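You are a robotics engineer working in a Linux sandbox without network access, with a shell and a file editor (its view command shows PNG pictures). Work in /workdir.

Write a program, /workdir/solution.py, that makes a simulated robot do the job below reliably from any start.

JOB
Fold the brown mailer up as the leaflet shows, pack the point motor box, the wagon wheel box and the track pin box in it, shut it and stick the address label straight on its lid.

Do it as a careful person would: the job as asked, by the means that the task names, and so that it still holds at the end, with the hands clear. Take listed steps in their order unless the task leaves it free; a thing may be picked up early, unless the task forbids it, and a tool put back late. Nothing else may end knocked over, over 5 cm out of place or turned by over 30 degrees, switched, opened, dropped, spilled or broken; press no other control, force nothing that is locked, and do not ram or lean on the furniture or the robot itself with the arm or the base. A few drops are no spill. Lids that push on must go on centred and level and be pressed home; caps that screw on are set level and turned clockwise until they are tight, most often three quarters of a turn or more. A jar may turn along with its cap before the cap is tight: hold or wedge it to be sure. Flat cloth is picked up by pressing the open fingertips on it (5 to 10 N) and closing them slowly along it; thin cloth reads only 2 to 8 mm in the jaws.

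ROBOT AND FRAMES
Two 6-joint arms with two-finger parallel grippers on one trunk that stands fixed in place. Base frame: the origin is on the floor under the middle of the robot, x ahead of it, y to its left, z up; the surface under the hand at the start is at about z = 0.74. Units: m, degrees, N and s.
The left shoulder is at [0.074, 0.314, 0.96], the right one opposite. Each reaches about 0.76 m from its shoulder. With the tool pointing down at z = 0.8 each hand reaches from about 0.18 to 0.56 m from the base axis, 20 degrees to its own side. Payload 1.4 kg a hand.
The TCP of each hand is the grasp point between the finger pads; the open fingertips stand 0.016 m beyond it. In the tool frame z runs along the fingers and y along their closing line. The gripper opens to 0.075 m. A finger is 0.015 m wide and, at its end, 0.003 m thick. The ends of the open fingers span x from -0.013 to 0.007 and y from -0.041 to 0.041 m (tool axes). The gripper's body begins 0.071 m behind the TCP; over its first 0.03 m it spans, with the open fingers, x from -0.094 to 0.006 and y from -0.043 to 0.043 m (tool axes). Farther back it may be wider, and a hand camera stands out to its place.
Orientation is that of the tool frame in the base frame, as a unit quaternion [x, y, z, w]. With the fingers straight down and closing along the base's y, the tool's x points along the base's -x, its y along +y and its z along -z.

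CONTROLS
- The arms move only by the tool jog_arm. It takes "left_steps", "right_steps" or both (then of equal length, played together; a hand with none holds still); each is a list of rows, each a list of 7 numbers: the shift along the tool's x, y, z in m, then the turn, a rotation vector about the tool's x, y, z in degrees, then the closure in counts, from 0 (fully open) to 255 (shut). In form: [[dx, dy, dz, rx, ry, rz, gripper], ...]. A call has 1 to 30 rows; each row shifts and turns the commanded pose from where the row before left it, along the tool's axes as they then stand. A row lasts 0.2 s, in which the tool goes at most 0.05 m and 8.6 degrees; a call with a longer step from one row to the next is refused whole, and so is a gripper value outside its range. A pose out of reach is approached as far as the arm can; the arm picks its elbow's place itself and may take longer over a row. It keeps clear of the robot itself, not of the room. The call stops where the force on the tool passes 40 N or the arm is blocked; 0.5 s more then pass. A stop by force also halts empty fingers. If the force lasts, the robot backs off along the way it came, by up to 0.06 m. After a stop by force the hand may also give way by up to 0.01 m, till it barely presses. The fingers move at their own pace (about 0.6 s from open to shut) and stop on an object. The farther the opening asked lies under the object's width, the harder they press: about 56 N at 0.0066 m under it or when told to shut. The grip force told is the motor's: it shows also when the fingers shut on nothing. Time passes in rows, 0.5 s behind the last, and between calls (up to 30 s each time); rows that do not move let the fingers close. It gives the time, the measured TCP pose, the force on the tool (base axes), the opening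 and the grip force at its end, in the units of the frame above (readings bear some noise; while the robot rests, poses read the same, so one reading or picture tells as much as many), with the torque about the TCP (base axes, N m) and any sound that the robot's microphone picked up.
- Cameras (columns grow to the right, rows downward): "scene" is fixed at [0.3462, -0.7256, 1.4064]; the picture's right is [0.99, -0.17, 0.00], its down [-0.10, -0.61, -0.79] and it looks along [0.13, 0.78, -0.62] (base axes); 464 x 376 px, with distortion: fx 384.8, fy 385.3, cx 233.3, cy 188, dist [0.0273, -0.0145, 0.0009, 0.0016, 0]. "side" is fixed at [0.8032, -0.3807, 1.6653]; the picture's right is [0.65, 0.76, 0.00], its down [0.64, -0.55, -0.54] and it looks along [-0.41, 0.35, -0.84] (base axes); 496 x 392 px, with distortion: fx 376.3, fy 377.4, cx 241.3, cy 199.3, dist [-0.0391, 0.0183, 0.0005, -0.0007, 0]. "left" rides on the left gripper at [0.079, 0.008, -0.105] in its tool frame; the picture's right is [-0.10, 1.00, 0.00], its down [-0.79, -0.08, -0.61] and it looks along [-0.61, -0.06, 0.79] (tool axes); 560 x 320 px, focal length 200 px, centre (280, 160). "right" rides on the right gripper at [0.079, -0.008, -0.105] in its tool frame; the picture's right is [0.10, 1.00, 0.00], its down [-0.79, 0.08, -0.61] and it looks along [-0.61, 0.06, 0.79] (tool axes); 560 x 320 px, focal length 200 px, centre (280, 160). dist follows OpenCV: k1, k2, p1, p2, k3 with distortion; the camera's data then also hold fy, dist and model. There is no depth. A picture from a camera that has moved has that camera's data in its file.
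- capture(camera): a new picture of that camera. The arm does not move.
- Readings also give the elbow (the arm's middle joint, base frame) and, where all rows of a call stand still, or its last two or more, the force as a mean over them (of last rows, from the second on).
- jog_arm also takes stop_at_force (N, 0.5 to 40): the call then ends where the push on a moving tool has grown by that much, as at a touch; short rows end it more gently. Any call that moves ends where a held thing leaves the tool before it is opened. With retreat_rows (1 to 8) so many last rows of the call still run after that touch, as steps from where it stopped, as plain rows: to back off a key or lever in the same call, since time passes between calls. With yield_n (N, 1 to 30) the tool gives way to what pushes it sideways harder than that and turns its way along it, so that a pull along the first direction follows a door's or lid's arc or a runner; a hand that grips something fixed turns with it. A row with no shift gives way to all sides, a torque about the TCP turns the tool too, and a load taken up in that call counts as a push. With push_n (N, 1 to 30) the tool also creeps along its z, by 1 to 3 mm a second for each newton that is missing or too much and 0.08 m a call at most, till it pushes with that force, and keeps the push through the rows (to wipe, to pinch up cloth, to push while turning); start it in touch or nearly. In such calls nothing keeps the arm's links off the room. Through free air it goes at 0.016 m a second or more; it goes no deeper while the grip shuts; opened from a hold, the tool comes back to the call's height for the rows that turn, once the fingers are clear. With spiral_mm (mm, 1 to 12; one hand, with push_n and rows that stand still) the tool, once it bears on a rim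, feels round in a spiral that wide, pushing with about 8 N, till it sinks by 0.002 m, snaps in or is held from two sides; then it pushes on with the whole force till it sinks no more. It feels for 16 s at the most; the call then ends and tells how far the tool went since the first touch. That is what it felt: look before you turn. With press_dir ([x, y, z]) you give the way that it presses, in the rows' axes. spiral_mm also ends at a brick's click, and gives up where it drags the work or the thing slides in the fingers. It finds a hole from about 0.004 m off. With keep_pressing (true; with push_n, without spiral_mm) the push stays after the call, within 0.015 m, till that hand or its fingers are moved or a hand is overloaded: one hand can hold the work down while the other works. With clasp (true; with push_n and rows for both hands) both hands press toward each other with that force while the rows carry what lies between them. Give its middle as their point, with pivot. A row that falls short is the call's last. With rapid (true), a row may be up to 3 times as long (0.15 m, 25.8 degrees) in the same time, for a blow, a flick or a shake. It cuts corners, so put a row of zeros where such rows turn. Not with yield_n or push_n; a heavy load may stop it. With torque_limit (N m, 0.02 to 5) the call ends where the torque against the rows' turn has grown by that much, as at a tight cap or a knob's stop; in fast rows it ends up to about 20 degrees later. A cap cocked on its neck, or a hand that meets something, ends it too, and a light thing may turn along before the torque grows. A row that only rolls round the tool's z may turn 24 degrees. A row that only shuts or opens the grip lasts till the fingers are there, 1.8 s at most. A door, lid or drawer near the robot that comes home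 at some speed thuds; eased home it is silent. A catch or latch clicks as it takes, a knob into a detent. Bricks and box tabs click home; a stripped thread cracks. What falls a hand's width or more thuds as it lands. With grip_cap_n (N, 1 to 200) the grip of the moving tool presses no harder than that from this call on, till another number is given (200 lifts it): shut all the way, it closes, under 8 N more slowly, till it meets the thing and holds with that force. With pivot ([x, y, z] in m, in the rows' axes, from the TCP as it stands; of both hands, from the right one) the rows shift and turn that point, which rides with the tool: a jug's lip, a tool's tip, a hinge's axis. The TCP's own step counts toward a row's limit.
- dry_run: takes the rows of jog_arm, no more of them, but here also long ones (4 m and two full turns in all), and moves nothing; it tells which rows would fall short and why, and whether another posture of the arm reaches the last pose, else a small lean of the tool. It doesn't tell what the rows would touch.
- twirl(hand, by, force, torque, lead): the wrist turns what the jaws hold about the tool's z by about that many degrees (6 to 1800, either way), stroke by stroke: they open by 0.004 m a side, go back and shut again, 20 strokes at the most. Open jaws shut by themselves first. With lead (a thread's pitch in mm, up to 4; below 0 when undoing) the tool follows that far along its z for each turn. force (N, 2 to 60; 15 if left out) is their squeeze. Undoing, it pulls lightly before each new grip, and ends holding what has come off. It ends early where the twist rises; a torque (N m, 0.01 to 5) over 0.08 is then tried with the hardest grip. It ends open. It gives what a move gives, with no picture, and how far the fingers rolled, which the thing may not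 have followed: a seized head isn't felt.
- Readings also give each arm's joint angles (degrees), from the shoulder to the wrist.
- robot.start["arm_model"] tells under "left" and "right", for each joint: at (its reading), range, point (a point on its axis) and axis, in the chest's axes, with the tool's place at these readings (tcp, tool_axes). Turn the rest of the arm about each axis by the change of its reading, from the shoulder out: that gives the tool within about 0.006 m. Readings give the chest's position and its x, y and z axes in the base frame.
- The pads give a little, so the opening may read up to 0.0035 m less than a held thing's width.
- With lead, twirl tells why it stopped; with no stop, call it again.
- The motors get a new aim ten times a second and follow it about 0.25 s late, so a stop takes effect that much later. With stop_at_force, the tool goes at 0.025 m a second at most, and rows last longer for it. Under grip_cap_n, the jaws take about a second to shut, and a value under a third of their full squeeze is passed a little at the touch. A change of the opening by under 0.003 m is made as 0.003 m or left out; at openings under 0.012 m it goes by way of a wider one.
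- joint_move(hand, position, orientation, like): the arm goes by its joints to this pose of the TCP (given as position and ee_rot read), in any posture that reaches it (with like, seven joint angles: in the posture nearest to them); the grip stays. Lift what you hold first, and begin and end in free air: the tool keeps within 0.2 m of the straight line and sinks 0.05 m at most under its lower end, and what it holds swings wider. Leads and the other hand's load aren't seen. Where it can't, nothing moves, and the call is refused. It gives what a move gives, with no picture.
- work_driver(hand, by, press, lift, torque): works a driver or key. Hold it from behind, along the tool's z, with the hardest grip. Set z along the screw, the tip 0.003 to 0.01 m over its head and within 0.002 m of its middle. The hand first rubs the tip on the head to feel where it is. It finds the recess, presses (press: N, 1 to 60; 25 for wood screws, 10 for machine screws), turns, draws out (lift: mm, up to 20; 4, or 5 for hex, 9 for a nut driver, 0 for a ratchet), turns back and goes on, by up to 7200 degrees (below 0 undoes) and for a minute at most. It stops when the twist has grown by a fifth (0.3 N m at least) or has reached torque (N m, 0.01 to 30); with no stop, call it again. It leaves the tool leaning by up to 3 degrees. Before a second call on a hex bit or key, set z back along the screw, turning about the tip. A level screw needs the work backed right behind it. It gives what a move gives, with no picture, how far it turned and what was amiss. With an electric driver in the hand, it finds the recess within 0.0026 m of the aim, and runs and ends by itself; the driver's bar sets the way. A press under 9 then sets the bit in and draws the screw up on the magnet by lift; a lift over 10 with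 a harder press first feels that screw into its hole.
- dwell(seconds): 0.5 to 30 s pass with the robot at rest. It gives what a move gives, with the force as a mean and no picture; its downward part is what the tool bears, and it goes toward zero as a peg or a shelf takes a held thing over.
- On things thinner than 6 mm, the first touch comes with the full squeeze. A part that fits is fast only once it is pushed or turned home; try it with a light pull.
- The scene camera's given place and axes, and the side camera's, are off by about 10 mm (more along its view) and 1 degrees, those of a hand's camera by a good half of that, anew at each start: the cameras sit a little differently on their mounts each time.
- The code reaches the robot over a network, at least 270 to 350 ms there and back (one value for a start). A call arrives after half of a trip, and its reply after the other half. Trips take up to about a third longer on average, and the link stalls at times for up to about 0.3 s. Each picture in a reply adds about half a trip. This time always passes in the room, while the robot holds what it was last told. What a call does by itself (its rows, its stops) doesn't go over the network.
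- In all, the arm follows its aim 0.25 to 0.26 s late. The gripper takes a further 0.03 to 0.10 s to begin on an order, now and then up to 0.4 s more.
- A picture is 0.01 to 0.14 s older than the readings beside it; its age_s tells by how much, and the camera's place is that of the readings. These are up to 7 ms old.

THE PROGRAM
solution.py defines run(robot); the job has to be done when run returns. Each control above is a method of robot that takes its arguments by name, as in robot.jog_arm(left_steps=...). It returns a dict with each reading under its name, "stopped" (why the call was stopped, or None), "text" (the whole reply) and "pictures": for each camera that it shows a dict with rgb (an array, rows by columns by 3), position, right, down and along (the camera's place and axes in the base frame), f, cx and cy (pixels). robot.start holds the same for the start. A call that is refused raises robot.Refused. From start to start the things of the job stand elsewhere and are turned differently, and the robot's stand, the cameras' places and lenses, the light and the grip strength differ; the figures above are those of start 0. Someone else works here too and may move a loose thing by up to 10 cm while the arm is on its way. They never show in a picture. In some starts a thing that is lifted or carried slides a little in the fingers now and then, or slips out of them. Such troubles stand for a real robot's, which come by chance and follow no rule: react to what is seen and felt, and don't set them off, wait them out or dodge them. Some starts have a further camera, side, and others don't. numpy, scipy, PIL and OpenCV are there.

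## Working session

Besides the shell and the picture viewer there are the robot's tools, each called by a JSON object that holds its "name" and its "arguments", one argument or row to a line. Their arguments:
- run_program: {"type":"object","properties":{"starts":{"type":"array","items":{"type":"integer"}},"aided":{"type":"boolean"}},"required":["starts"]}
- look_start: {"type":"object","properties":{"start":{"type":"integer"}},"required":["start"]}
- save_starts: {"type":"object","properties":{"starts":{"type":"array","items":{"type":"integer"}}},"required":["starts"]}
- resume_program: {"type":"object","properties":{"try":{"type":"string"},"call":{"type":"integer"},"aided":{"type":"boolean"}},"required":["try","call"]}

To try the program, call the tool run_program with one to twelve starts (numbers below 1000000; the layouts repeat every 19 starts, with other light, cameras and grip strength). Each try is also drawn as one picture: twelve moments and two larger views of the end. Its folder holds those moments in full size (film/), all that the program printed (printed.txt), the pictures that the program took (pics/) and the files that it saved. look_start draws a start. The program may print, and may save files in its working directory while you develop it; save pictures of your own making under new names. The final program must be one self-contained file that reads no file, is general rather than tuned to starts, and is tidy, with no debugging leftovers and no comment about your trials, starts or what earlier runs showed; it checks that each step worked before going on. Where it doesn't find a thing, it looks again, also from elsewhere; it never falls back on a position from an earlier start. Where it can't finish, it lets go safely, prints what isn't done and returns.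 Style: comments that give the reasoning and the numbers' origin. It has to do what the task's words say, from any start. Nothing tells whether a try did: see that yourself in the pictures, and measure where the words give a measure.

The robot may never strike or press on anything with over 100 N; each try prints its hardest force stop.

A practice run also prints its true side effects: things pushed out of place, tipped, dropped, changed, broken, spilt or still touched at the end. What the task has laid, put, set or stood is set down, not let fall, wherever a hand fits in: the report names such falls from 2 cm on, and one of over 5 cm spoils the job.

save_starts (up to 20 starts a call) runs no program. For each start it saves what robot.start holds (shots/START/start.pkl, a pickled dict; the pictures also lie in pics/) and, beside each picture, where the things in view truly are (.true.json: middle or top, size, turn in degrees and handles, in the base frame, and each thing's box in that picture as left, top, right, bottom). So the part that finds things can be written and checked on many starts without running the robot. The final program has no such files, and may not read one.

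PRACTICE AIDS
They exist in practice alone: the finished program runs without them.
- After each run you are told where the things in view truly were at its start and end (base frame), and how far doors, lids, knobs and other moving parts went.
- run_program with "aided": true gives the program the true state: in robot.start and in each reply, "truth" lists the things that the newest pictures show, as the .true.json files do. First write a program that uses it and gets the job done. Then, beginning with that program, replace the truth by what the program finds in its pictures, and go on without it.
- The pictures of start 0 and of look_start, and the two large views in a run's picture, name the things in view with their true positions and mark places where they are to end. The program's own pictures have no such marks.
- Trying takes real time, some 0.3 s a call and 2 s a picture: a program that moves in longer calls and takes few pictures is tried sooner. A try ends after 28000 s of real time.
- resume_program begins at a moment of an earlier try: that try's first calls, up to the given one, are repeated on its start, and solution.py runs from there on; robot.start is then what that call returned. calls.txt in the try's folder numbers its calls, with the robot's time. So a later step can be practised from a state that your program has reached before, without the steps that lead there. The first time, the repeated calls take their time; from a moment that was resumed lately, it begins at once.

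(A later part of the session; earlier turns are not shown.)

```bash
cd /workdir; cat src/a_geom.py src/b_arm.py
```

```text
from functools import cache

import cv2
import numpy as np
from scipy.spatial import ConvexHull
from scipy.spatial.transform import Rotation

# Lengths are in mm and angles in degrees unless a name says otherwise; poses are 4 x 4 matrices.
TABLE = 740.0                       # height of the table top, from the task
HANDS = ("left", "right")
SIDE = {"left": 1, "right": -1}     # sign of y on each hand's own side
UP = np.array([0.0, 0.0, 1.0])


class Trouble(Exception):
    """A step did not work and cannot be put right."""


# ---------------------------------------------------------------- poses

def unit(v):
    v = np.asarray(v, float)
    return v / np.maximum(np.linalg.norm(v, axis=-1, keepdims=True), 1e-12)


def turn(vector):
    """Rotation matrix of a rotation vector in degrees."""
    return cv2.Rodrigues(np.radians(np.asarray(vector, float)))[0]


def turn_of(R):
    """Rotation vector, in degrees, of a rotation matrix."""
    return Rotation.from_matrix(R[:3, :3]).as_rotvec(degrees=True)


def pose(p=(0, 0, 0), R=np.eye(3)):
    T = np.eye(4)
    T[:3, :3], T[:3, 3] = R, p
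    return T


def shift(x):
    """Pose of three shifts and a rotation vector."""
    return pose(x[:3], turn(x[3:6]))


def about(point, axis, angle):
    R = turn(np.multiply(axis, angle))
    return pose(point - R @ point, R)


def inverse(T):
    return pose(-T[:3, :3].T @ T[:3, 3], T[:3, :3].T)


def carry(T, points):
    return np.asarray(points, float) @ T[:3, :3].T + T[:3, 3]


def gap(A, B):
    """Shift and turn (outer axes) that lead from pose A to pose B."""
    return np.r_[B[:3, 3] - A[:3, 3], turn_of(B[:3, :3] @ A[:3, :3].T)]


def between(A, B, t):
    d = gap(A, B) * t
    return pose(A[:3, 3] + d[:3], turn(d[3:]) @ A[:3, :3])


def level(x, y, yaw, z=TABLE):
    return pose((x, y, z), turn((0, 0, yaw)))


def yaw_of(T):
    return np.degrees(np.arctan2(T[1, 0], T[0, 0]))


def wrap(angle, period=360.0):
    return (angle + period / 2) % period - period / 2


def sind(a):
    return np.sin(np.radians(a))


def cosd(a):
    return np.cos(np.radians(a))


def slopes(f, x, step=0.02):
    """Value and Jacobian of f at x, by forward differences."""
    y = f(x)
    return y, np.stack([(f(x + step * e) - y) / step for e in np.eye(len(x))], -1)


# ---------------------------------------------------------------- solids

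def block(x, y, z):
    return np.array([(a, b, c) for a in x for b in y for c in z], float)


class Solid:
    """Convex pieces, kept as their faces' planes and as points along their edges."""

    def __init__(self, pieces, spacing=7.0):
        self.pieces, planes, points = pieces, [], []
        for piece in pieces:
            hull = ConvexHull(piece)
            planes.append(np.unique(hull.equations.round(4), axis=0))
            for face, plane, others in zip(hull.simplices, hull.equations, hull.neighbors):
                for k in range(3):
                    a, b = face[k - 1], face[k - 2]
                    if plane[:3] @ hull.equations[others[k], :3] < 0.99:
                        a, b = piece[min(a, b)], piece[max(a, b)]
                        points.append(np.linspace(a, b, 2 + int(np.linalg.norm(b - a) / spacing)))
        self.planes, self.firsts = np.vstack(planes), np.cumsum([0] + [len(p) for p in planes[:-1]])
        self.points = np.unique(np.vstack(points).round(1), axis=0)
        self.middle = (self.points.min(0) + self.points.max(0)) / 2
        self.radius = np.linalg.norm(self.points - self.middle, axis=1).max()

    def distance(self, points):
        """A lower bound on each point's distance, exact in front of a face; below zero inside."""
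        return np.maximum.reduceat(self.planes[:, :3] @ points.T + self.planes[:, 3:], self.firsts).min(0)


def clearance(a, A, b, B):
    """Room between the solids a and b at the poses A and B."""
    T = inverse(B) @ A
    far = np.linalg.norm(carry(T, a.middle) - b.middle) - a.radius - b.radius
    if far > 25:
        return far
    return min(b.distance(carry(T, a.points)).min(), a.distance(carry(inverse(T), b.points)).min())


# ---------------------------------------------------------------- cameras

class View:
    """One picture with its lens and the camera's pose (x right, y down, z along)."""

    def __init__(self, picture):
        self.rgb = np.asarray(picture["rgb"], np.uint8)
        axes = np.array([picture["right"], picture["down"], picture["along"]], float).T
        self.told = pose(np.multiply(picture["position"], 1000), Rotation.from_matrix(axes).as_matrix())
        self.pose = self.told
        self.f = np.array([picture["f"], picture.get("fy", picture["f"])], float)
        self.centre = np.array([picture["cx"], picture["cy"]], float)
        self.dist = np.asarray(picture.get("dist", np.zeros(5)), float)
        self.smooth = cv2.GaussianBlur(self.rgb.astype(np.float32), (0, 0), 0.7)
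        self.hidden = np.zeros(self.rgb.shape[:2], np.uint8)   # pixels that the robot covers
        self.hand = None

    def pixels(self, points, camera=None):
        q = carry(inverse(self.pose if camera is None else camera), points)
        n = q[..., :2] / np.maximum(q[..., 2:], 1.0)
        if self.dist.any():
            k1, k2, p1, p2, k3 = self.dist[:5]
            x, y = n[..., 0], n[..., 1]
            r2 = np.minimum(x * x + y * y, 1.5)    # the polynomial folds back far outside the picture
            k = 1 + r2 * (k1 + r2 * (k2 + r2 * k3))
            n = np.stack([x * k + 2 * p1 * x * y + p2 * (r2 + 2 * x * x),
                          y * k + p1 * (r2 + 2 * y * y) + 2 * p2 * x * y], -1)
        return n * self.f + self.centre

    def depth(self, points):
        return (np.asarray(points, float) - self.pose[:3, 3]) @ self.pose[:3, 2]

    def on_plane(self, pixels, z):
        K = np.array([[self.f[0], 0, self.centre[0]], [0, self.f[1], self.centre[1]], [0, 0, 1]])
        n = cv2.undistortPoints(np.asarray(pixels, float).reshape(-1, 1, 2), K, self.dist).reshape(-1, 2)
        rays = np.c_[n, np.ones(len(n))] @ self.pose[:3, :3].T
        return self.pose[:3, 3] + rays * ((z - self.pose[2, 3]) / np.minimum(rays[:, 2:], -1e-3))

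    def sample(self, uv, image=None):
        uv = np.clip(uv, -1e4, 1e4).astype(np.float32)
        flat = uv.reshape(-1, uv.shape[-2], 2)
        image = self.smooth if image is None else image
        out = cv2.remap(image, flat[..., 0], flat[..., 1], cv2.INTER_LINEAR, borderMode=cv2.BORDER_REPLICATE)
        return out.reshape(uv.shape[:-1] + image.shape[2:])

    def shows(self, uv, margin=2):
        """Which of these pixels lie in the picture and are not covered by the robot."""
        h, w = self.hidden.shape
        inside = (uv[..., 0] > margin) & (uv[..., 0] < w - 1 - margin)
        inside &= (uv[..., 1] > margin) & (uv[..., 1] < h - 1 - margin)
        ij = np.clip(np.round(uv), 0, [w - 1, h - 1]).astype(int)
        return inside & (self.hidden[ij[..., 1], ij[..., 0]] == 0)


# ---------------------------------------------------------------- the arms

JOINTS = [0, 1, 3, 4, 5, 6]         # the third of the seven readings is no joint
TIP = np.array([3.0, 0.0, 16.0])    # middle of the shut fingertips' end, in the tool frame
OPEN = 75.0

# A finger as its own camera sees it (x, thickness, z): tip, kink and shoulder on the straight
# edge that faces the camera, then two points of the sloping edge behind.
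FINGER = np.array([[7.7, 1.6, 10.6], [7.7, 6.3, -15.5], [7.6, 23.9, -57.5], [-1.7, -1.1, 13.6], [-36.8, 0.4, -26.1]])

# What the readings leave out, six numbers each: joint offsets, sag per N m of weight, shift and
# turn of the arm's foot, shift and turn of the camera's mount. The spreads follow the task's text.
ERROR_SPREAD = np.array([1.5, 1.5, 1.5, 1.5, 1.5, 1.5, 0.01, 0.1, 0.2, 1.0, 1.0, 1.0,
                         4, 4, 4, 1, 1, 1, 5, 5, 5, 0.5, 0.5, 0.5])


# Degrees that each joint lags its command per N m of load, as the force readings give it.
GIVE = np.array([0.2, 0.14, 0.15, 2.4, 2.7, 3.5])


def hand_parts(opening):
    """The hand as convex pieces in the tool frame: fingers, body, motor, camera stalk, camera."""
    parts = []
    for s in (1, -1):
        end = [(8, 0, 16), (-2, 0, 16), (8, 2, 16), (-2, 2, 16)]
        kink = [(8, 0, -13), (-27, 0, -13), (8, 6.5, -13), (-27, 4, -13)]
        root = [(8, 0, -56), (-66, 0, -56), (8, 24, -56), (-66, 20, -56)]
        foot = [(8, 0, -72), (-92, 0, -72), (8, 25, -72), (-92, 25, -72)]
        for a, b in ((end, kink), (kink, root), (root, foot)):
            parts.append((np.array(a + b, float) + (0, opening / 2, 0)) * (1, s, 1))
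    ring = [(-44 + 30 * cosd(a), 30 * sind(a), z) for a in range(0, 360, 45) for z in (-101, -200)]
    return parts + [block((-94, 8), (-45, 45), (-101, -66)), np.array(ring),
                    block((-20, 85), (-6, 6), (-122, -108)), block((70, 102), (-20, 20), (-130, -98))]


@cache
def hand_solids(opening):
    """Fingers and the rest of the hand; openings come in whole mm."""
    parts = hand_parts(opening)
    return Solid(parts[:6]), Solid(parts[6:], 12)


class Arm:
    """One arm: its kinematics as read, and the errors that turn a reading into the true pose."""

    def __init__(self, name, start):
        self.name, self.side = name, SIDE[name]
        model, chest = start["arm_model"][name], np.array(start["chest position"]) * 1000
        self.axes = unit(np.array(model["axis"])[JOINTS])
        self.points = np.array(model["point"])[JOINTS] * 1000 + chest
        self.at = np.array(model["at"], float)[JOINTS]
        self.limits = np.array(model["range"], float)[JOINTS]
        tool_axes = Rotation.from_matrix(np.array(model["tool_axes"]).T).as_matrix()
        self.tool = pose(np.array(model["tcp"]) * 1000 + chest, tool_axes)
        self.lens = inverse(self.tool) @ View(start["pictures"][name]).told
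        self.errors = np.zeros(24)
        self.take(start)
        self.command, self.aim_q = self.read, self.q
        self.grip = self.opening

    def take(self, reply):
        """Note the readings of a reply."""
        n = self.name
        self.q = np.array(reply[n + "_joint angles"], float)[JOINTS]
        self.read = pose(np.array(reply[n + "_position"]) * 1000, self.chain(self.q)[0][:3, :3])
        self.force = np.array(reply.get(n + "_mean force", reply[n + "_ft_force"]), float)
        self.opening = reply[n + "_gripper_width"] * 1000

    def chain(self, q):
        """Tool pose, joint axes and points on them at the joint angles q."""
        T, axes, points = np.eye(4), [], []
        for axis, point, angle in zip(self.axes, self.points, q - self.at):
            axes.append(T[:3, :3] @ axis)
            points.append(carry(T, point))
            T = T @ about(point, axis, angle)
        return T @ self.tool, np.array(axes), np.array(points)

    def weight(self, q):
        """Torque of the links' weight on each joint, with rough masses for an arm of this size."""
        T, axes, at = self.chain(q)
        middles = np.array([at[0], (at[1] + at[2]) / 2, (at[2] + at[3]) / 2, at[4], at[5], carry(T, (-35, 0, -110))])
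        newtons = np.triu(np.tile([0, 14.0, 10.0, 4.5, 4.0, 7.0], (6, 1)))
        levers = (newtons @ middles - newtons.sum(1)[:, None] * at) / 1000
        return (np.cross(levers, -UP) * axes).sum(1)

    def true(self, q, errors=None, weight=None):
        e = self.errors if errors is None else errors
        weight = self.weight(q) if weight is None else weight
        foot = pose(self.points[0]) @ shift(e[12:18]) @ pose(-self.points[0])
        return foot @ self.chain(q + e[:6] + e[6:12] * weight)[0]

    def mount(self, errors=None):
        e = self.errors if errors is None else errors
        return pose(self.lens[:3, 3] + e[18:21], turn(e[21:24]) @ self.lens[:3, :3])

    def now(self):
        """True tool pose; the position reading is finer than the joint readings, so it is kept."""
        T = self.true(self.q)
        T[:3, 3] += self.read[:3, 3] - self.chain(self.q)[0][:3, 3]
        return T

    def solve(self, target, q):
        """Joint readings that bring the tool truly to the target, and what is then still amiss (mm)."""
        q, scale = np.array(q, float), np.r_[1, 1, 1, 3, 3, 3]   # a degree counts like 3 mm
        for _ in range(40):
            miss = gap(self.true(q), target) * scale
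            if miss @ miss < 0.003:
                break
            T, axes, at = self.chain(q)
            J = np.r_[np.cross(axes, T[:3, 3] - at).T * np.pi / 180, 3 * axes.T]
            free = np.ones(6, bool)
            for _ in range(2):      # a joint at its end drops out, the others make up for it
                step = np.linalg.solve((J * free).T @ (J * free) + 0.003 * np.eye(6), (J * free).T @ miss)
                free &= (q + step > self.low() - 1e-6) | (q > self.low() + 0.01)
                free &= (q + step < self.high() + 1e-6) | (q < self.high() - 0.01)
            before, q = q, np.clip(q + step * min(1, 25 / max(abs(step).max(), 1e-9)), self.low(), self.high())
            if abs(q - before).max() < 0.003:
                break
        return q, np.linalg.norm(miss)

    def low(self):
        return np.maximum(self.limits[:, 0] + 1.5, [-180, -90, 22, -90, 0, -180])   # the elbow is straight at 14

    def high(self):
        return self.limits[:, 1] - 1.5

    def reach(self, target):
        """Like solve, from a seed that faces the target."""
        way = target[:2, 3] - self.points[0, :2]
        first = -self.side * np.degrees(np.arctan2(way[1], way[0]))
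        return min((self.solve(target, [first, 40, 70, 55, 90, roll]) for roll in (-60, 60)), key=lambda r: r[1])

    def pressing(self, target, force, on=TIP):
        """The command under which the tool stands at the target and presses there with this force (N)."""
        q = self.solve(target, self.aim_q)[0]
        T, axes, at = self.chain(q)
        torque = np.cross(axes, (carry(T, on) - at) / 1000) @ force
        return target @ inverse(T) @ self.chain(q + GIVE * torque)[0]

    def links(self, q):
        """The links from the shoulder to the wrist as a string of balls: their middles and radii."""
        T, _, at = self.chain(q)
        ends = [*at[1:5], carry(T, (-44, 0, -167))]
        return (np.vstack([np.linspace(a, b, n) for a, b, n in zip(ends, ends[1:], (8, 9, 3, 3))]),
                np.repeat([45, 48, 38, 36], (8, 9, 3, 3)))

    def shape(self, q=None, opening=None):
        """The whole arm as convex pieces in the base frame."""
        q = self.q if q is None else q
        T, _, at = self.chain(q)
        true = self.true(q)
        parts = [carry(true, p) for p in hand_parts(self.opening if opening is None else opening)]
        ball = np.r_[np.eye(3), -np.eye(3), block((-.58, .58), (-.58, .58), (-.58, .58))]
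        wrist = carry(T, (-44, 0, -167))
        for a, b, radius in ((at[0], at[1], 55), (at[1], at[2], 50), (at[2], at[3], 62), (at[3], at[4], 48), (at[4], wrist, 48)):
            parts.append(np.r_[a + radius * ball, b + radius * ball] + true[:3, 3] - T[:3, 3])
        return parts


def tool(point, lean=(0, 0), facing=0.0, on=TIP):
    """Tool pose with its point `on` at `point`.

    The fingers hang down with the camera behind them, are turned by `facing` about the vertical,
    and then leant so that they point toward the level vector `lean` by as many degrees as it is long.
    """
    R = turn((lean[1], -lean[0], 0)) @ turn((0, 0, facing)) @ np.diag([-1.0, 1.0, -1.0])
    return pose(np.asarray(point, float) - R @ np.asarray(on, float), R)


class Rig:
    """Moves the hands through true poses and takes pictures."""

    def __init__(self, robot):
        self.robot = robot
        self.arms = {h: Arm(h, robot.start) for h in HANDS}
        self.fixed = {c: np.zeros(6) for c in ("scene", "side") if c in robot.start["pictures"]}
        self.reply = robot.start

    def note(self, reply):
        self.reply = reply
        for arm in self.arms.values():
            arm.take(reply)
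        return reply

    def look(self, camera):
        view = View(self.robot.capture(camera=camera)["pictures"][camera])
        view.name = camera
        if camera in self.arms:
            arm = self.arms[camera]
            view.hand, view.q, view.opening = camera, arm.q, arm.opening
            view.pose = arm.now() @ arm.mount()
        else:
            view.pose = view.told @ shift(self.fixed[camera])
        for arm in self.arms.values():
            for part in arm.shape()[:8 if arm.name == camera else None]:
                cover(view, part)
        view.hidden = cv2.dilate(view.hidden, np.ones((7, 7), np.uint8))
        return view

    def play(self, paths, **options):
        """Run paths of (joint readings, opening), one entry a row; returns why it stopped, if it did."""
        count = max(len(p) for p in paths.values())
        for first in range(0, count, 30):
            rows, ends = {}, {}
            for hand, path in paths.items():
                arm, rows[hand + "_steps"] = self.arms[hand], []
                at = arm.command
                for i in range(first, min(first + 30, count)):
                    q, opening = path[min(i, len(path) - 1)]
                    to = arm.chain(q)[0]
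                    step = inverse(at) @ to
                    counts = round(255 * (1 - np.clip(opening / OPEN, 0, 1)))
                    rows[hand + "_steps"].append([*map(float, step[:3, 3] / 1000), *map(float, turn_of(step)), int(counts)])
                    at = to
                ends[hand] = at, q, opening
            reply = self.note(self.robot.jog_arm(**rows, **options))
            stopped = reply["stopped"] or next((k for k in reply if "out of reach" in k), None)
            for hand, end in ends.items():
                arm = self.arms[hand]
                arm.command, arm.aim_q, arm.grip = (arm.read, arm.q, end[2]) if stopped else end
            if stopped:
                return stopped
        return None

    def plan(self, hand, keys, speed=120.0, spin=36.0, on=TIP, slack=6.0):
        """Rows that lead the point `on` in straight lines through the keys: poses or (pose, opening)."""
        arm = self.arms[hand]
        q, opening, at = arm.aim_q, arm.grip, arm.true(arm.aim_q) @ pose(on)
        path = []
        for key in keys:
            target, wanted = key if isinstance(key, tuple) else (key, opening)
            target = target @ pose(on)
            d = gap(at, target)
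            count = int(np.ceil(max(np.linalg.norm(d[:3]) / min(speed, 200), np.linalg.norm(d[3:]) / spin, 0.01) * 5 - 0.01))
            for i in range(1, count + 1):
                q, miss = arm.solve(between(at, target, i / count) @ pose(-on), q)
                path.append((q, opening + (wanted - opening) * i / count))
            if miss > slack:
                raise Trouble(f"the {hand} hand cannot reach {np.round(target[:3, 3])}, by {miss:.0f} mm")
            at, opening = target, wanted
        return self.thin(arm, path)

    @staticmethod
    def thin(arm, path):
        """Split rows that exceed the allowed 50 mm or 8.6 degrees, or swing a joint by over 12 degrees."""
        out, at, q0 = [], arm.command, arm.aim_q
        for q, opening in path:
            for count in range(max(int(np.ceil(abs(q - q0).max() / 12)), 1), 200):
                steps = [q0 + (q - q0) * i / count for i in range(1, count + 1)]
                poses = [at] + [arm.chain(step)[0] for step in steps]
                gaps = np.array([gap(a, b) for a, b in zip(poses, poses[1:])]).reshape(-1, 2, 3)
                if (np.linalg.norm(gaps, axis=2) < (48, 8.3)).all():
                    break
            out += [(step, opening) for step in steps]
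            at, q0 = poses[-1], q
        return out

    def go(self, hand, *keys, speed=120.0, on=TIP, slack=6.0, **options):
        return self.play({hand: self.plan(hand, keys, speed, on=on, slack=slack)}, **options)

    def swing(self, hand, target, opening=None):
        """Go through free air by even joint motion, which meets no joint's end on the way."""
        arm = self.arms[hand]
        q, miss = arm.reach(target)
        if miss > 25:
            raise Trouble(f"the {hand} hand cannot reach {np.round(target[:3, 3])}, by {miss:.0f} mm")
        steps = [(arm.aim_q + (q - arm.aim_q) * t, arm.grip if opening is None else opening) for t in (0.5, 1.0)]
        return self.play({hand: self.thin(arm, steps)})

    def settle(self, hand, within=0.8, tries=3):
        """In free air, take out what the joints' friction has left between command and reading."""
        arm = self.arms[hand]
        wanted, q = arm.chain(arm.aim_q)[0], arm.aim_q
        for _ in range(tries):
            miss = gap(arm.read @ pose(TIP), wanted @ pose(TIP))
            if np.linalg.norm(miss[:3]) < within and np.linalg.norm(miss[3:]) < 1:
                break
            arm.command, arm.aim_q = arm.read, arm.q
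            self.play({hand: self.thin(arm, [(q, arm.grip)])})

    def grasp(self, hand, opening, **options):
        arm = self.arms[hand]
        return self.play({hand: [(arm.aim_q, opening)]}, **options)


def cover(view, part):
    """Mark the pixels that a convex piece covers; what lies behind the lens is cut off first."""
    depth = view.depth(part) - 5
    ahead, behind = part[depth > 0], part[depth <= 0]
    if len(ahead):
        t = (depth[depth > 0][:, None] / (depth[depth > 0][:, None] - depth[depth <= 0][None]))[..., None]
        cut = (ahead[:, None] + t * (behind[None] - ahead[:, None])).reshape(-1, 3)
        uv = np.clip(view.pixels(np.r_[ahead, cut]), -2e4, 2e4)
        cv2.fillConvexPoly(view.hidden, cv2.convexHull(np.round(uv).astype(np.int32)), 1)
```

```bash
cd /workdir; cat src/c_mailer.py src/d_see.py src/e_room.py; cat exp_front.py
```

```text
# ---------------------------------------------------------------- the mailer

# The mailer's frame lies on the table under the middle of its floor: x runs from the front wall
# to the lid, y to the left. The blank's measures are taken from pictures of it lying flat.
CARD = 3.0
HALF_X, HALF_Y = 56.5, 93.3         # the floor, crease to crease
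WALL = 73.2                         # height of a wall, crease to crease
EAR_Y, LID_Y, LID = 90.0, 82.0, 110.0
STRIP, INNER = 6.8, 71.0            # the top and the inner leaf of a side wall


def mirrored(half):
    return half + [(x, -y) for x, y in half[::-1]]


def blank():
    """Panels as name: (parent, point on the crease, crease axis, convex outline), parents first."""
    mid, back, top = CARD / 2, HALF_X + WALL, HALF_Y + WALL
    panels = {"floor": (None, None, None, mirrored([(-HALF_X, HALF_Y), (HALF_X, HALF_Y)])),
              "front": ("floor", (-HALF_X, 0, mid), (0, 1, 0), mirrored([(-129.1, EAR_Y), (-HALF_X, EAR_Y)])),
              "back": ("floor", (HALF_X, 0, mid), (0, -1, 0), mirrored([(HALF_X, EAR_Y), (back, EAR_Y)])),
              "lid": ("back", (back, 0, mid), (0, -1, 0), mirrored([(back, LID_Y), (back + LID, LID_Y)])),
              "tuck": ("lid", (back + LID, 0, mid), (0, -1, 0),
                       mirrored([(back + LID, 77.4), (290, 77.4), (302.6, 72.3), (307.9, 59.5)]))}
    ear = [(60.5, EAR_Y), (60.5, 142.1), (111.5, 142.1), (126.3, 118), (127.3, EAR_Y)]
    wing = [(133, LID_Y), (138, 100), (151, 121.5), (165, 134.5), (181, 146), (211, 146), (234, LID_Y)]
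    for hand, s in SIDE.items():
        for name, parent, y, outline in (
                ("front ear", "front", EAR_Y, [(-x, y) for x, y in ear]),
                ("back ear", "back", EAR_Y, ear),
                ("outer", "floor", HALF_Y, [(-58, HALF_Y), (-58, top), (58, top), (58, HALF_Y)]),
                ("top", hand + " outer", top, [(-53, top), (-53, top + STRIP), (53, top + STRIP), (53, top)]),
                ("inner", hand + " top", top + STRIP, [(-52.7, top + STRIP), (-51.8, top + STRIP + INNER),
                                                       (51.8, top + STRIP + INNER), (52.7, top + STRIP)]),
                ("wing", "lid", LID_Y, wing)):
            panels[f"{hand} {name}"] = (parent, (0, s * y, mid), (s, 0, 0), [(a, s * b) for a, b in outline])
    # Outlines run anticlockwise, so that an edge's outward normal lies to its right.
    return {n: (p, None if c is None else np.array(c, float), a,
                cv2.convexHull(np.array(o, np.float32))[:, 0].astype(float)) for n, (p, c, a, o) in panels.items()}


PANELS = blank()
CREASES = [n for n in PANELS if n != "floor"]
SLABS = {n: Solid([np.array([(*p, z) for p in panel[3] for z in (0, CARD)])]) for n, panel in PANELS.items()}


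def unfold(angles):
    """Pose of every panel in the mailer's frame, from a dict of crease angles (flat where none is given)."""
    poses = {}
    for name, (parent, point, axis, _) in PANELS.items():
        poses[name] = np.eye(4) if parent is None else poses[parent] @ about(point, axis, angles.get(name, 0.0))
    return poses


# ---------------------------------------------------------------- seeing the mailer

def rim_points(spacing=5.0):
    """Points along every panel's outline: panel number, flat position, outward normal."""
    rows = []
    for k, (_, _, _, outline) in enumerate(PANELS.values()):
        for a, b in zip(outline, np.roll(outline, -1, 0)):
            length = np.linalg.norm(b - a) - 4      # corners are left out: they blur
            count, along = int(np.ceil(length / spacing)), unit(b - a)
            rows += [(k, *(a + along * (2 + (i + 0.5) * length / count)), 0, along[1], -along[0], 0)
                     for i in range(count if length > 4 else 0)]
    rows = np.array(rows)
    rows = rows[(rows[:, 1] > -128) | (abs(rows[:, 2]) > 13)]   # the front wall's thumb notch
    return rows[:, 0].astype(int), rows[:, 1:4], rows[:, 4:7]


RIM_PANEL, RIM_AT, RIM_OUT = rim_points()


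def hangs_on(panel, crease):
    return panel == crease or panel is not None and hangs_on(PANELS[panel][0], crease)


MOVED_BY = np.array([[hangs_on(p, c) for c in CREASES] for p in PANELS], float)


class Mailer:
    """Where the mailer is and how far each crease is folded."""

    def __init__(self, frame, angles=None):
        self.frame, self.angles = frame, {**dict.fromkeys(CREASES, 0.0), **(angles or {})}

    def copy(self):
        return Mailer(self.frame.copy(), self.angles)

    def panels(self):
        return np.array([self.frame @ T for T in unfold(self.angles).values()])

    def hits(self, eye, points):
        """How far along each ray from the eye through a point it meets each panel: 1 at the point, inf never."""
        out = np.full((len(points), len(PANELS)), np.inf)
        for k, (T, (_, _, _, outline)) in enumerate(zip(self.panels(), PANELS.values())):
            e, p = carry(inverse(T), eye), carry(inverse(T), points)
            sides = unit(np.roll(outline, -1, 0) - outline) @ [[0, -1], [1, 0]]
            for z in (0.3, CARD - 0.3):
                t = (z - e[2]) / np.where(abs(p[:, 2] - e[2]) < 1e-9, 1e-9, p[:, 2] - e[2])
                spot = e[:2] + t[:, None] * (p - e)[:, :2]
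                inside = (spot @ sides.T - (outline * sides).sum(1)).max(1) < 0.3
                out[:, k] = np.minimum(out[:, k], np.where(inside & (t > 0), t, np.inf))
        return out

    def outline_in(self, view):
        """The rim points in sight: index, place, pixel, outward direction in the picture, and if card lies behind."""
        T = self.panels()[RIM_PANEL]
        R, eye = T[:, :3, :3], view.pose[:3, 3]
        low = np.einsum("nij,nj->ni", R, RIM_AT) + T[:, :3, 3]
        out, up = np.einsum("nij,nj->ni", R, RIM_OUT), R[:, :, 2]
        # Of a cut edge's two lines the outline is the far one where the cut faces the camera.
        above, facing = ((eye - low) * up).sum(1) > CARD / 2, ((eye - low) * out).sum(1) > 0
        X = low + up * CARD * (above != facing)[:, None]
        uv = view.pixels(X)
        along = view.pixels(X + np.cross(up, out)) - uv
        normal = unit(along) @ [[0, -1], [1, 0]]
        outward = ((view.pixels(X + out) - uv) * normal).sum(1)
        normal *= np.sign(outward)[:, None]
        scale = view.depth(X) / view.f[0]       # mm a pixel
        ok = (view.depth(X) > 25) & view.shows(uv) & (np.linalg.norm(along, axis=1) * scale > 0.25)
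        index = np.flatnonzero(ok)
        X, uv, normal, scale = X[ok], uv[ok], normal[ok], scale[ok]
        side = (normal @ view.pose[:3, :2].T) * scale[:, None]
        distance = np.linalg.norm(X - eye, axis=1)
        inner, outer = self.hits(eye, X - 0.5 * side), self.hits(eye, X + 3.5 * side)
        inner[np.arange(len(X)), RIM_PANEL[index]] = np.inf
        clear = (1 - inner.min(1)) * distance < 5
        beyond = (outer.min(1) - 1) * distance
        return index[clear], X[clear], uv[clear], normal[clear], beyond[clear]


def peaks(score):
    """Place of each row's highest value, to a fraction of a sample, and that value."""
    k = np.clip(score.argmax(1), 1, score.shape[1] - 2)
    a, b, c = (score[np.arange(len(k)), k + i] for i in (-1, 0, 1))
    return k + np.clip(0.5 * (a - c) / np.minimum(a - 2 * b + c, -1e-6), -1, 1), b


def card_edges(view, mailer, reach):
    """Look along the normals of the expected outline for the step from brown card to anything greyer."""
    index, X, uv, normal, beyond = mailer.outline_in(view)
    keep = np.isinf(beyond)
    index, X, uv, normal = index[keep], X[keep], uv[keep], normal[keep]
    if not len(index):
        return index, X, uv, normal, 0
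    steps = np.arange(-reach - 3, reach + 3.01, 0.5)
    line = uv[:, None] + normal[:, None] * steps[:, None]
    rgb, shown = view.sample(line), view.shows(line)
    redness = rgb[..., 0] - rgb[..., 2]
    tint = redness / (rgb.sum(-1) + 10)
    # Card is about 0.2 redder than the grey table by this measure, whatever the light's cast.
    usable = (tint[:, :-12] - tint[:, 12:] > 0.07) & shown[:, :-12] & shown[:, 12:]
    at, strength = peaks((redness[:, 4:-8] - redness[:, 8:-4]) * usable)
    offset = -reach + 0.5 * at
    ok = (strength > 4) & (abs(offset) < reach - 0.3)
    return index[ok], X[ok], uv[ok] + normal[ok] * offset[ok, None], normal[ok], len(ok)


def fit_mailer(views, mailer, loose, creases=None, shake=(0.8, 0.25), reaches=(12, 7, 4, 2.5, 2.5)):
    """Move the model until its outline lies on the card's edges in the views.

    loose: spreads of the frame's six freedoms; creases: spread of each angle that may change;
    shake: how far each camera may be off (mm, degrees). Returns the model with its support noted.
    """
    creases = creases or {}
    columns = [CREASES.index(c) for c in creases]
    spread = np.r_[loose, list(creases.values()), np.tile(np.repeat(shake, 3), len(views))] + 1e-6
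    x, first, told = np.zeros(len(spread)), 6 + len(columns), [v.pose for v in views]

    def place():
        frame = pose(mailer.frame[:3, 3] + x[:3], turn(x[3:6]) @ mailer.frame[:3, :3])
        for i, (view, T) in enumerate(zip(views, told)):
            d = x[first + 6 * i:first + 6 * i + 6]
            view.pose = pose(T[:3, 3] + d[:3], turn(d[3:]) @ T[:3, :3])
        return Mailer(frame, {**mailer.angles, **{c: mailer.angles[c] + a for c, a in zip(creases, x[6:])}})

    for reach in reaches:
        model = place()
        found = [card_edges(v, model, reach) for v in views]
        panels = model.panels()
        local = [np.einsum("nij,nj->ni", np.linalg.inv(panels)[RIM_PANEL[f[0]]], np.c_[f[1], np.ones(len(f[1]))]) for f in found]
        for _ in range(3):
            model = place()
            panels = model.panels()
            rows, misses = [], []
            for i, (view, (index, _, seen, normal, _)) in enumerate(zip(views, found)):
                X = np.einsum("nij,nj->ni", panels[RIM_PANEL[index]], local[i])[:, :3]
                uv = view.pixels(X)
                pull = np.stack([((view.pixels(X + e) - uv) * normal).sum(1) for e in np.eye(3)], -1)
                J = np.zeros((len(X), len(x)))
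                J[:, :3], J[:, 3:6] = pull, np.radians(np.cross(X - model.frame[:3, 3], pull))
                for j, k in enumerate(columns):
                    _, point, axis, _ = PANELS[CREASES[k]]
                    lever = np.cross(X - carry(panels[k + 1], point), pull) @ (panels[k + 1][:3, :3] @ axis)
                    J[:, 6 + j] = np.radians(lever) * MOVED_BY[RIM_PANEL[index], k]
                J[:, first + 6 * i:first + 6 * i + 6] = -np.c_[pull, np.radians(np.cross(X - view.pose[:3, 3], pull))]
                rows.append(J)
                misses.append(((seen - uv) * normal).sum(1))
            J, miss = np.vstack(rows), np.concatenate(misses)
            width = reach / 4       # neighbouring points err alike, hence the generous 2.5 below
            weight = 1 / (1 + (miss / width) ** 2) / (2.5 * width) ** 2
            H = J.T @ (J * weight[:, None]) + np.diag(spread ** -2)
            x += np.linalg.solve(H, J.T @ (weight * miss) - x / spread ** 2)
    model = place()
    model.cameras = [v.pose for v in views]
    for view, T in zip(views, told):
        view.pose = T
    model.information = H
    model.doubt = dict(zip(("x", "y", "z", "roll", "pitch", "yaw", *creases), np.sqrt(np.diag(np.linalg.inv(H)))))
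    model.met = int((abs(miss) < 1).sum())
    model.share = model.met / max(sum(f[4] for f in found), 1)
    return model


# ---------------------------------------------------------------- calibration

def finger_edges(opening):
    """Points on the fingers' outline, its direction there, and the way out in the picture."""
    rows = []
    for s in (-1, 1):
        lines = [(0, 1, 8, 1), (1, 2, 12, 1)] + ([(3, 4, 8, -1)] if opening > 55 else [])
        for a, b, count, way in lines:
            for t in np.linspace(0.1, 0.85, count):
                point = FINGER[a] + (FINGER[b] - FINGER[a]) * t + (0, opening / 2, 0)
                rows.append((*point * (1, s, 1), *unit(FINGER[b] - FINGER[a]) * (1, s, 1), way * s, 0))
        rows += [(*(FINGER[0] * (1, 0.6, 1) + (0, opening / 2, 0)) * (1, s, 1), 0, 1, 0, 0, -1)] * 2
    return np.split(np.array(rows), (3, 6), axis=1)


def finger_offset(arm, views):
    """How far the camera sits off its told place on the hand, from where it sees the dark fingers."""
    lines = []
    for view in views:
        X, along, way = finger_edges(view.opening)
        normal = unit(view.pixels(X + along, arm.lens) - view.pixels(X, arm.lens)) @ [[0, -1], [1, 0]]
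        lines.append((view, X, normal * np.sign((normal * way).sum(1))[:, None]))

    def contrast(view, uv, normal):
        return view.sample(uv + 0.75 * normal)[..., 0] - view.sample(uv - 0.75 * normal)[..., 0]

    grid = np.stack(np.meshgrid(*[np.arange(-16.5, 17, 1.5)] * 3), -1).reshape(-1, 3)
    score = sum(np.tanh(contrast(v, v.pixels(X - grid[:, None], arm.lens), n) / 20).sum(1) for v, X, n in lines[:3])
    offset = grid[score.argmax()]
    for reach in (3, 2, 1.5):
        steps, rows, misses = np.arange(-reach, reach + 0.01, 0.25), [], []
        for view, X, normal in lines:
            uv, J = slopes(lambda d: view.pixels(X - d, arm.lens), offset)
            at, strength = peaks(contrast(view, uv[:, None] + normal[:, None] * steps[:, None], normal[:, None]))
            rows.append(np.einsum("ni,nij->nj", normal, J)[strength > 15])
            misses.append((0.25 * at - reach)[strength > 15])
        J, miss = np.vstack(rows), np.concatenate(misses)
        weight = 1 / (1 + (3 * miss / reach) ** 2)
        offset = offset + np.linalg.solve(J.T @ (J * weight[:, None]) + 0.01 * np.eye(3), J.T @ (weight * miss))
    return offset


def sight(view, mailer):
    """The camera's pose in the flat blank's frame and its covariance, or None where the fit is poor."""
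    fit = fit_mailer([view], mailer, np.zeros(6), shake=(15, 3), reaches=(22, 14, 8, 4, 2.5, 2.5))
    if fit.met < 60 or fit.share < 0.6:
        return None
    return view, inverse(mailer.frame) @ fit.cameras[0], np.linalg.inv(fit.information[6:, 6:])


def calibrate(rig, sights, frame):
    """Fit the blank's place and the errors of arms and fixed cameras to all sightings of the blank."""
    fingers = {h: finger_offset(a, [s[0] for s in sights if s[0].hand == h]) for h, a in rig.arms.items()}
    spread = np.r_[ERROR_SPREAD, ERROR_SPREAD, 50, 50, 10]
    expected = np.zeros(len(spread))
    for i, hand in enumerate(HANDS):
        expected[24 * i + 18:24 * i + 21], spread[24 * i + 18:24 * i + 21] = fingers[hand], 0.3
    mine = [s for s in sights if s[0].hand]
    weights = [rig.arms[s[0].hand].weight(s[0].q) for s in mine]
    play = np.diag(np.r_[0.8, 0.8, 0.5, 0.15, 0.15, 0.15] ** 2)     # backlash and the readings' rounding
    scales = [np.linalg.inv(np.linalg.cholesky(s[2] + play)) for s in mine]

    def misses(x):
        out = []
        for (view, seen, _), weight, scale in zip(mine, weights, scales):
            arm, e = rig.arms[view.hand], x[24 * HANDS.index(view.hand):][:24]
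            out.append(scale @ gap(arm.true(view.q, e, weight) @ arm.mount(e), frame @ level(*x[48:], 0) @ seen))
        return np.array(out)

    x = expected.copy()
    for round_ in range(4):
        miss, J = slopes(misses, x)
        trust = np.repeat(1 / (1 + (miss ** 2).sum(1) / 20) if round_ else np.ones(len(miss)), 6)
        J = J.reshape(-1, len(x))
        x -= np.linalg.solve(J.T @ (J * trust[:, None]) + np.diag(spread ** -2),
                             J.T @ (trust * miss.ravel()) + (x - expected) / spread ** 2)
    for i, hand in enumerate(HANDS):
        rig.arms[hand].errors = x[24 * i:24 * i + 24]
    frame = frame @ level(*x[48:], 0)
    for view, seen, _ in sights:
        if not view.hand:
            d = inverse(view.told) @ frame @ seen
            rig.fixed[view.name] = np.r_[d[:3, 3], turn_of(d)]
    return frame, np.sqrt((miss ** 2).mean(1))


# ---------------------------------------------------------------- keeping clear

# The stand that carries the arms, measured in the fixed cameras' pictures; it overhangs the table.
STAND = Solid([block((-100, 170), (-430, 430), (850, 880))], 25)


class Posture:
    """An arm at given joint readings, with what is needed to measure its room."""

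    def __init__(self, arm, q=None, opening=None):
        self.q = arm.aim_q if q is None else q
        self.tool = arm.true(self.q)
        self.solids = hand_solids(int(round(arm.grip if opening is None else opening)))
        self.balls, self.radii = arm.links(self.q)

    def from_body(self, solid, T, first=0):
        """Room between a solid and all of the arm but its fingers."""
        links = solid.distance(carry(inverse(T), self.balls[first:])) - self.radii[first:]
        return min(links.min(), clearance(self.solids[1], self.tool, solid, T))

    def from_fingers(self, solid, T):
        return clearance(self.solids[0], self.tool, solid, T)

    def from_arm(self, other):
        links = np.linalg.norm(self.balls[:, None] - other.balls, axis=2) - self.radii[:, None] - other.radii
        mine = [min(self.from_body(s, other.tool), self.from_fingers(s, other.tool)) for s in other.solids]
        theirs = [(s.distance(carry(inverse(self.tool), other.balls)) - other.radii).min() for s in self.solids]
        return min(links.min(), *mine, *theirs)

    def room(self, things, other=None):
        """Room to everything, by name; a name that starts with "fingers" is the fingers' room."""
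        lowest = [carry(self.tool, s.points)[:, 2].min() for s in self.solids]
        out = {"fingers table": lowest[0] - TABLE, "table": min(lowest[1], (self.balls[:, 2] - self.radii).min()) - TABLE,
               "stand": min(self.from_body(STAND, np.eye(4), 8), self.from_fingers(STAND, np.eye(4)))}
        for name, (solid, T) in things.items():
            out[name], out["fingers " + name] = self.from_body(solid, T), self.from_fingers(solid, T)
        if other:
            out["other arm"] = self.from_arm(other)
        return out


def other_hand(hand):
    return HANDS[hand == "left"]


def panels_of(mailer):
    return {name: (SLABS[name], T) for name, T in zip(PANELS, mailer.panels())}


def route(arm, goal, opening, things, other, margin=20.0):
    """Joint readings that lead through free air from where the arm is to the goal's, or None.

    Two trees of free moves grow, one from each end, first by drawing the hand up, back and aside,
    then by random steps, until a free move joins them.
    """
    def room(q):
        return np.array(list(Posture(arm, q, opening).room(things, other).values()))

    def far(a, b):
        return abs(a - b) @ [1, 1, 0.8, 0.4, 0.3, 0.2]      # about 8 mm of the hand's way a unit

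    ends = [(q, room(q)) for q in (arm.aim_q, goal)]
    # The robot guards itself against its stand and its other arm, so there the margin only has to spare a refusal.
    margin = np.array([{"stand": 5, "other arm": 10}.get(n, margin) for n in Posture(arm).room(things, other)])

    def free(a, b):
        """Near its ends a route may be as tight as they are; from there the margin grows."""
        count = int(np.ceil(max(far(a, b) / 2.5, 1)))
        for i in sorted(range(1, count + 1), key=lambda i: -(i & -i)):
            q = a + (b - a) * i / count
            if (room(q) < np.min([margin] + [r - 2 + 0.5 * far(q, end) for end, r in ends], axis=0)).any():
                return False
        return True

    if free(arm.aim_q, goal):
        return [goal]
    trees, dice = [[[q]] for q, _ in ends], np.random.default_rng(0)

    def grow(side, path, q):
        """Add a branch; returns it, and the whole route if it reaches the other tree."""
        if not free(path[-1], q):
            return None, None
        trees[side].append(path + [q])
        meet = min(trees[1 - side], key=lambda p: far(p[-1], q))
        whole = (path + [q] + meet[::-1])[::-1 if side else 1] if free(q, meet[-1]) else None
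        return path + [q], whole

    def attempts():
        for way in ((0, 0, 1), None, (0, arm.side, 1), (0, arm.side, 0.3), (1, arm.side, 1)):
            paths = [tree[0] for tree in trees]
            for distance in (35, 80, 150, 230):
                for side in (1, 0):
                    if paths[side]:
                        T = arm.true(ends[side][0])
                        to = pose(distance * (-T[:3, 2] if way is None else unit(way))) @ T
                        paths[side], whole = grow(side, paths[side], arm.solve(to, paths[side][-1])[0])
                        yield whole
        for i in range(400):
            base = trees[i % 2][dice.integers(len(trees[i % 2]))]
            yield grow(i % 2, base, np.clip(base[-1] + dice.normal(0, [8, 8, 10, 15, 15, 25]), arm.low(), arm.high()))[1]

    whole = next(filter(None, attempts()), None)
    for i in range(len(whole or []) - 2, 0, -1):
        if free(whole[i - 1], whole[i + 1]):
            del whole[i]
    return whole and whole[1:]
import sys; sys.path.insert(0,'/workdir')
from ops import *
def body(b):
    o=b.resume('/workdir/runs/028_start0/ck_ears.pkl'); s=Ops(b,o); rig=s.rig; s.st('s','left',cams=('side',)); F=s.sync(); s.A.update({'left back ear':89,'right back ear':89})
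    s.slide(level(F[0,3]+48,F[1,3],0),spots=((0,120),(0,-120))); F=s.F
    G=F@level(-56.5,0,-90,0); h='left'; ON=np.array([3,-25,16.])
    s.park('left'); s.hold('right',[(40,-25)],(-4,0,-28),s.postures(h,[G@fork((0,-y,z),l,8,0,ON) for y,l,z in ((78,10,2),(55,3,2),(50,15,30))],50))
    for top,l in ((10,10),(24,20),(10,10),(24,20)):
        s.peel(h,G,-1,72.6,top,11,l=l,slow=True,pitch=8); s.expect(front=6)
        if s.A['front']>4: break
    assert s.A['front']>3
    s.lift('right'); s.park('left'); F=s.sync(); s.hold('right',[(30,-160)],(0,0,-25),s.postures(h,[G@fork((-20,-58*cosd(a),58*sind(a)),l,p,0,ON) for a,l,p in ((60,25,15),(110,12,20),(155,0,25))],50),[{'front':120},{'front':150}])
    s.fold(h,F@level(-56.5,20,-90,0),-1,72.6,top=155,f=2,r1=58,pitch=(10,25),w=50); s.expect(front=87)
    s.st('front','left',cams=('left','side','scene'),keep=('side','left')); F=s.sync()
    b.check('front',o)
    aw=s.A['front']; assert aw>60
    def ear(h,top=160):
        k=SIDE[h]; n=h+' front ear'
        def P(a,r=48,u=36):
            U=unfold({'front':aw,n:a})[n]
            return s.F@fork(carry(U,(-56.5-r,k*(90+u),-5)),0,0,0)
        a0=s.A.get(n,0)
        s.travel(h,P(a0-25),0); s.st('behind',h,keep=(h,))
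        for t in (45,90,top):
            rig.go(h,*[P(a) for a in np.linspace(a0,t,6)],speed=60); a0=t; s.st(f'ear{t}',h)
        rig.go(h,*[P(a) for a in np.linspace(top,60,5)],pose((0,0,70))@P(60)); s.st('off',h,keep=(h,)); s.expect(**{n:90})
    ear('left'); s.lift('right'); s.park('left'); s.park('right')
    s.hold('left',[(30,160)],(0,0,-25)); ear('right'); s.lift('left'); s.park('right'); s.park('left')
    s.st('end','left',cams=('side','scene'),keep=('side','scene')); s.sync()
    b.check('ears',o)
def run(robot): runner(body,robot,centre=(430,-15,780),size=250)
if __name__=='__main__': body(Dry())
```

{"name": "resume_program", "arguments": {
  "try": "041_start0",
  "call": 203,
  "aided": true
}}

```text
start 0: the program ran to its end; ended at 424 s after 68 calls; force stops 1, the hardest at 40 N; side effects: parcel is still touched; picture: runs/047_start0/film.png
truly, at the start (base frame, m): brown mailer middle [0.381, -0.015, 0.741], turned -89.0 degrees; point motor box middle [0.573, 0.393, 0.754], turned -5.0 degrees; brown mailer inside top [0.385, -0.015, 0.743], turned -89.0 degrees; wagon wheel box middle [0.565, 0.311, 0.754], turned -5.0 degrees; track pin box middle [0.557, 0.229, 0.754], turned -5.0 degrees; address label middle [0.507, -0.368, 0.815], turned -97.0 degrees; brown mailer right front ear middle [0.291, -0.131, 0.741], turned to -0.0 degrees (shut 90.0, open 0.0); brown mailer front wall middle [0.288, -0.016, 0.741], turned to 0.0 degrees (shut 90.0, open 0.0); brown mailer right outer wall middle [0.382, -0.145, 0.741], turned to -0.0 degrees (shut 90.0, open 0.0); brown mailer right wall top middle [0.383, -0.185, 0.741], turned to 0.0 degrees (shut 90.0, open 0.0); brown mailer right inner wall middle [0.383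, -0.224, 0.741], turned to 0.0 degrees (shut 90.0, open 0.0); brown mailer right back ear middle [0.474, -0.13, 0.741], turned to 0.0 degrees (shut 90.0, open 0.0); brown mailer back wall middle [0.474, -0.014, 0.741], turned to -0.0 degrees (shut 90.0, open 0.0); brown mailer left front ear middle [0.288, 0.099, 0.741], turned to -0.0 degrees (shut 90.0, open 0.0); brown mailer left outer wall middle [0.38, 0.115, 0.741], turned to -0.0 degrees (shut 90.0, open 0.0); brown mailer left back ear middle [0.472, 0.101, 0.741], turned to 0.0 degrees (shut 90.0, open 0.0)
truly, at the end (base frame, m): brown mailer middle [0.419, -0.019, 0.741], turned -94.0 degrees; point motor box middle [0.573, 0.393, 0.754], turned -5.0 degrees; brown mailer inside top [0.423, -0.019, 0.743], turned -94.0 degrees; wagon wheel box middle [0.565, 0.311, 0.754], turned -5.0 degrees; track pin box middle [0.557, 0.229, 0.754], turned -5.0 degrees; address label middle [0.507, -0.368, 0.815], turned -97.0 degrees; brown mailer back wall middle [0.511, -0.026, 0.75], turned to 12.9 degrees (shut 90.0, open 0.0); brown mailer right back ear middle [0.496, -0.115, 0.774], turned to 88.8 degrees (shut 90.0, open 0.0); brown mailer front wall middle [0.356, -0.014, 0.777], turned to 79.8 degrees (shut 90.0, open 0.0); brown mailer right outer wall middle [0.408, -0.148, 0.742], turned to 0.1 degrees (shut 90.0, open 0.0); brown mailer left front ear middle [0.363, 0.101, 0.776], turned to -5.7 degrees (shut 90.0, open 0.0); brown mailer right front ear middle [0.345, -0.128, 0.776], turned to -5.7 degrees (shut 90.0, open 0.0); brown mailer left back ear middle [0.511, 0.065, 0.774], turned to 88.1 degrees (shut 90.0, open 0.0); brown mailer right wall top middle [0.405, -0.188, 0.742], turned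 to 0.0 degrees (shut 90.0, open 0.0); brown mailer lid middle [0.6, -0.033, 0.769], turned to -1.0 degrees (shut 90.0, open 0.0); brown mailer left outer wall middle [0.429, 0.111, 0.742], turned to 0.0 degrees (shut 90.0, open 0.0)
truly, parts that move: brown mailer right front ear turns from 90 (shut) to 0 (open) degrees: -0 at the start, -18.5 to -0 on the way, -5.7 at the end; brown mailer front wall turns from 90 (shut) to 0 (open) degrees: 0 at the start, 0 to 143.6 on the way, 79.8 at the end; brown mailer right outer wall turns from 90 (shut) to 0 (open) degrees: -0 at the start, -0 to 0.3 on the way, 0.1 at the end; brown mailer right wall top turns from 90 (shut) to 0 (open) degrees: 0 at the start, 0 to 0.3 on the way, 0 at the end; brown mailer right inner wall turns from 90 (shut) to 0 (open) degrees: 0 at the start, -0.2 to 0 on the way, -0.2 at the end; brown mailer right back ear turns from 90 (shut) to 0 (open) degrees: 0 at the start, 0 to 90.8 on the way, 88.8 at the end; brown mailer back wall turns from 90 (shut) to 0 (open) degrees: -0 at the start, -0 to 43.4 on the way, 12.9 at the end; brown mailer left front ear turns from 90 (shut) to 0 (open) degrees: -0 at the start, -18.5 to 1.2 on the way, -5.7 at the end
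```

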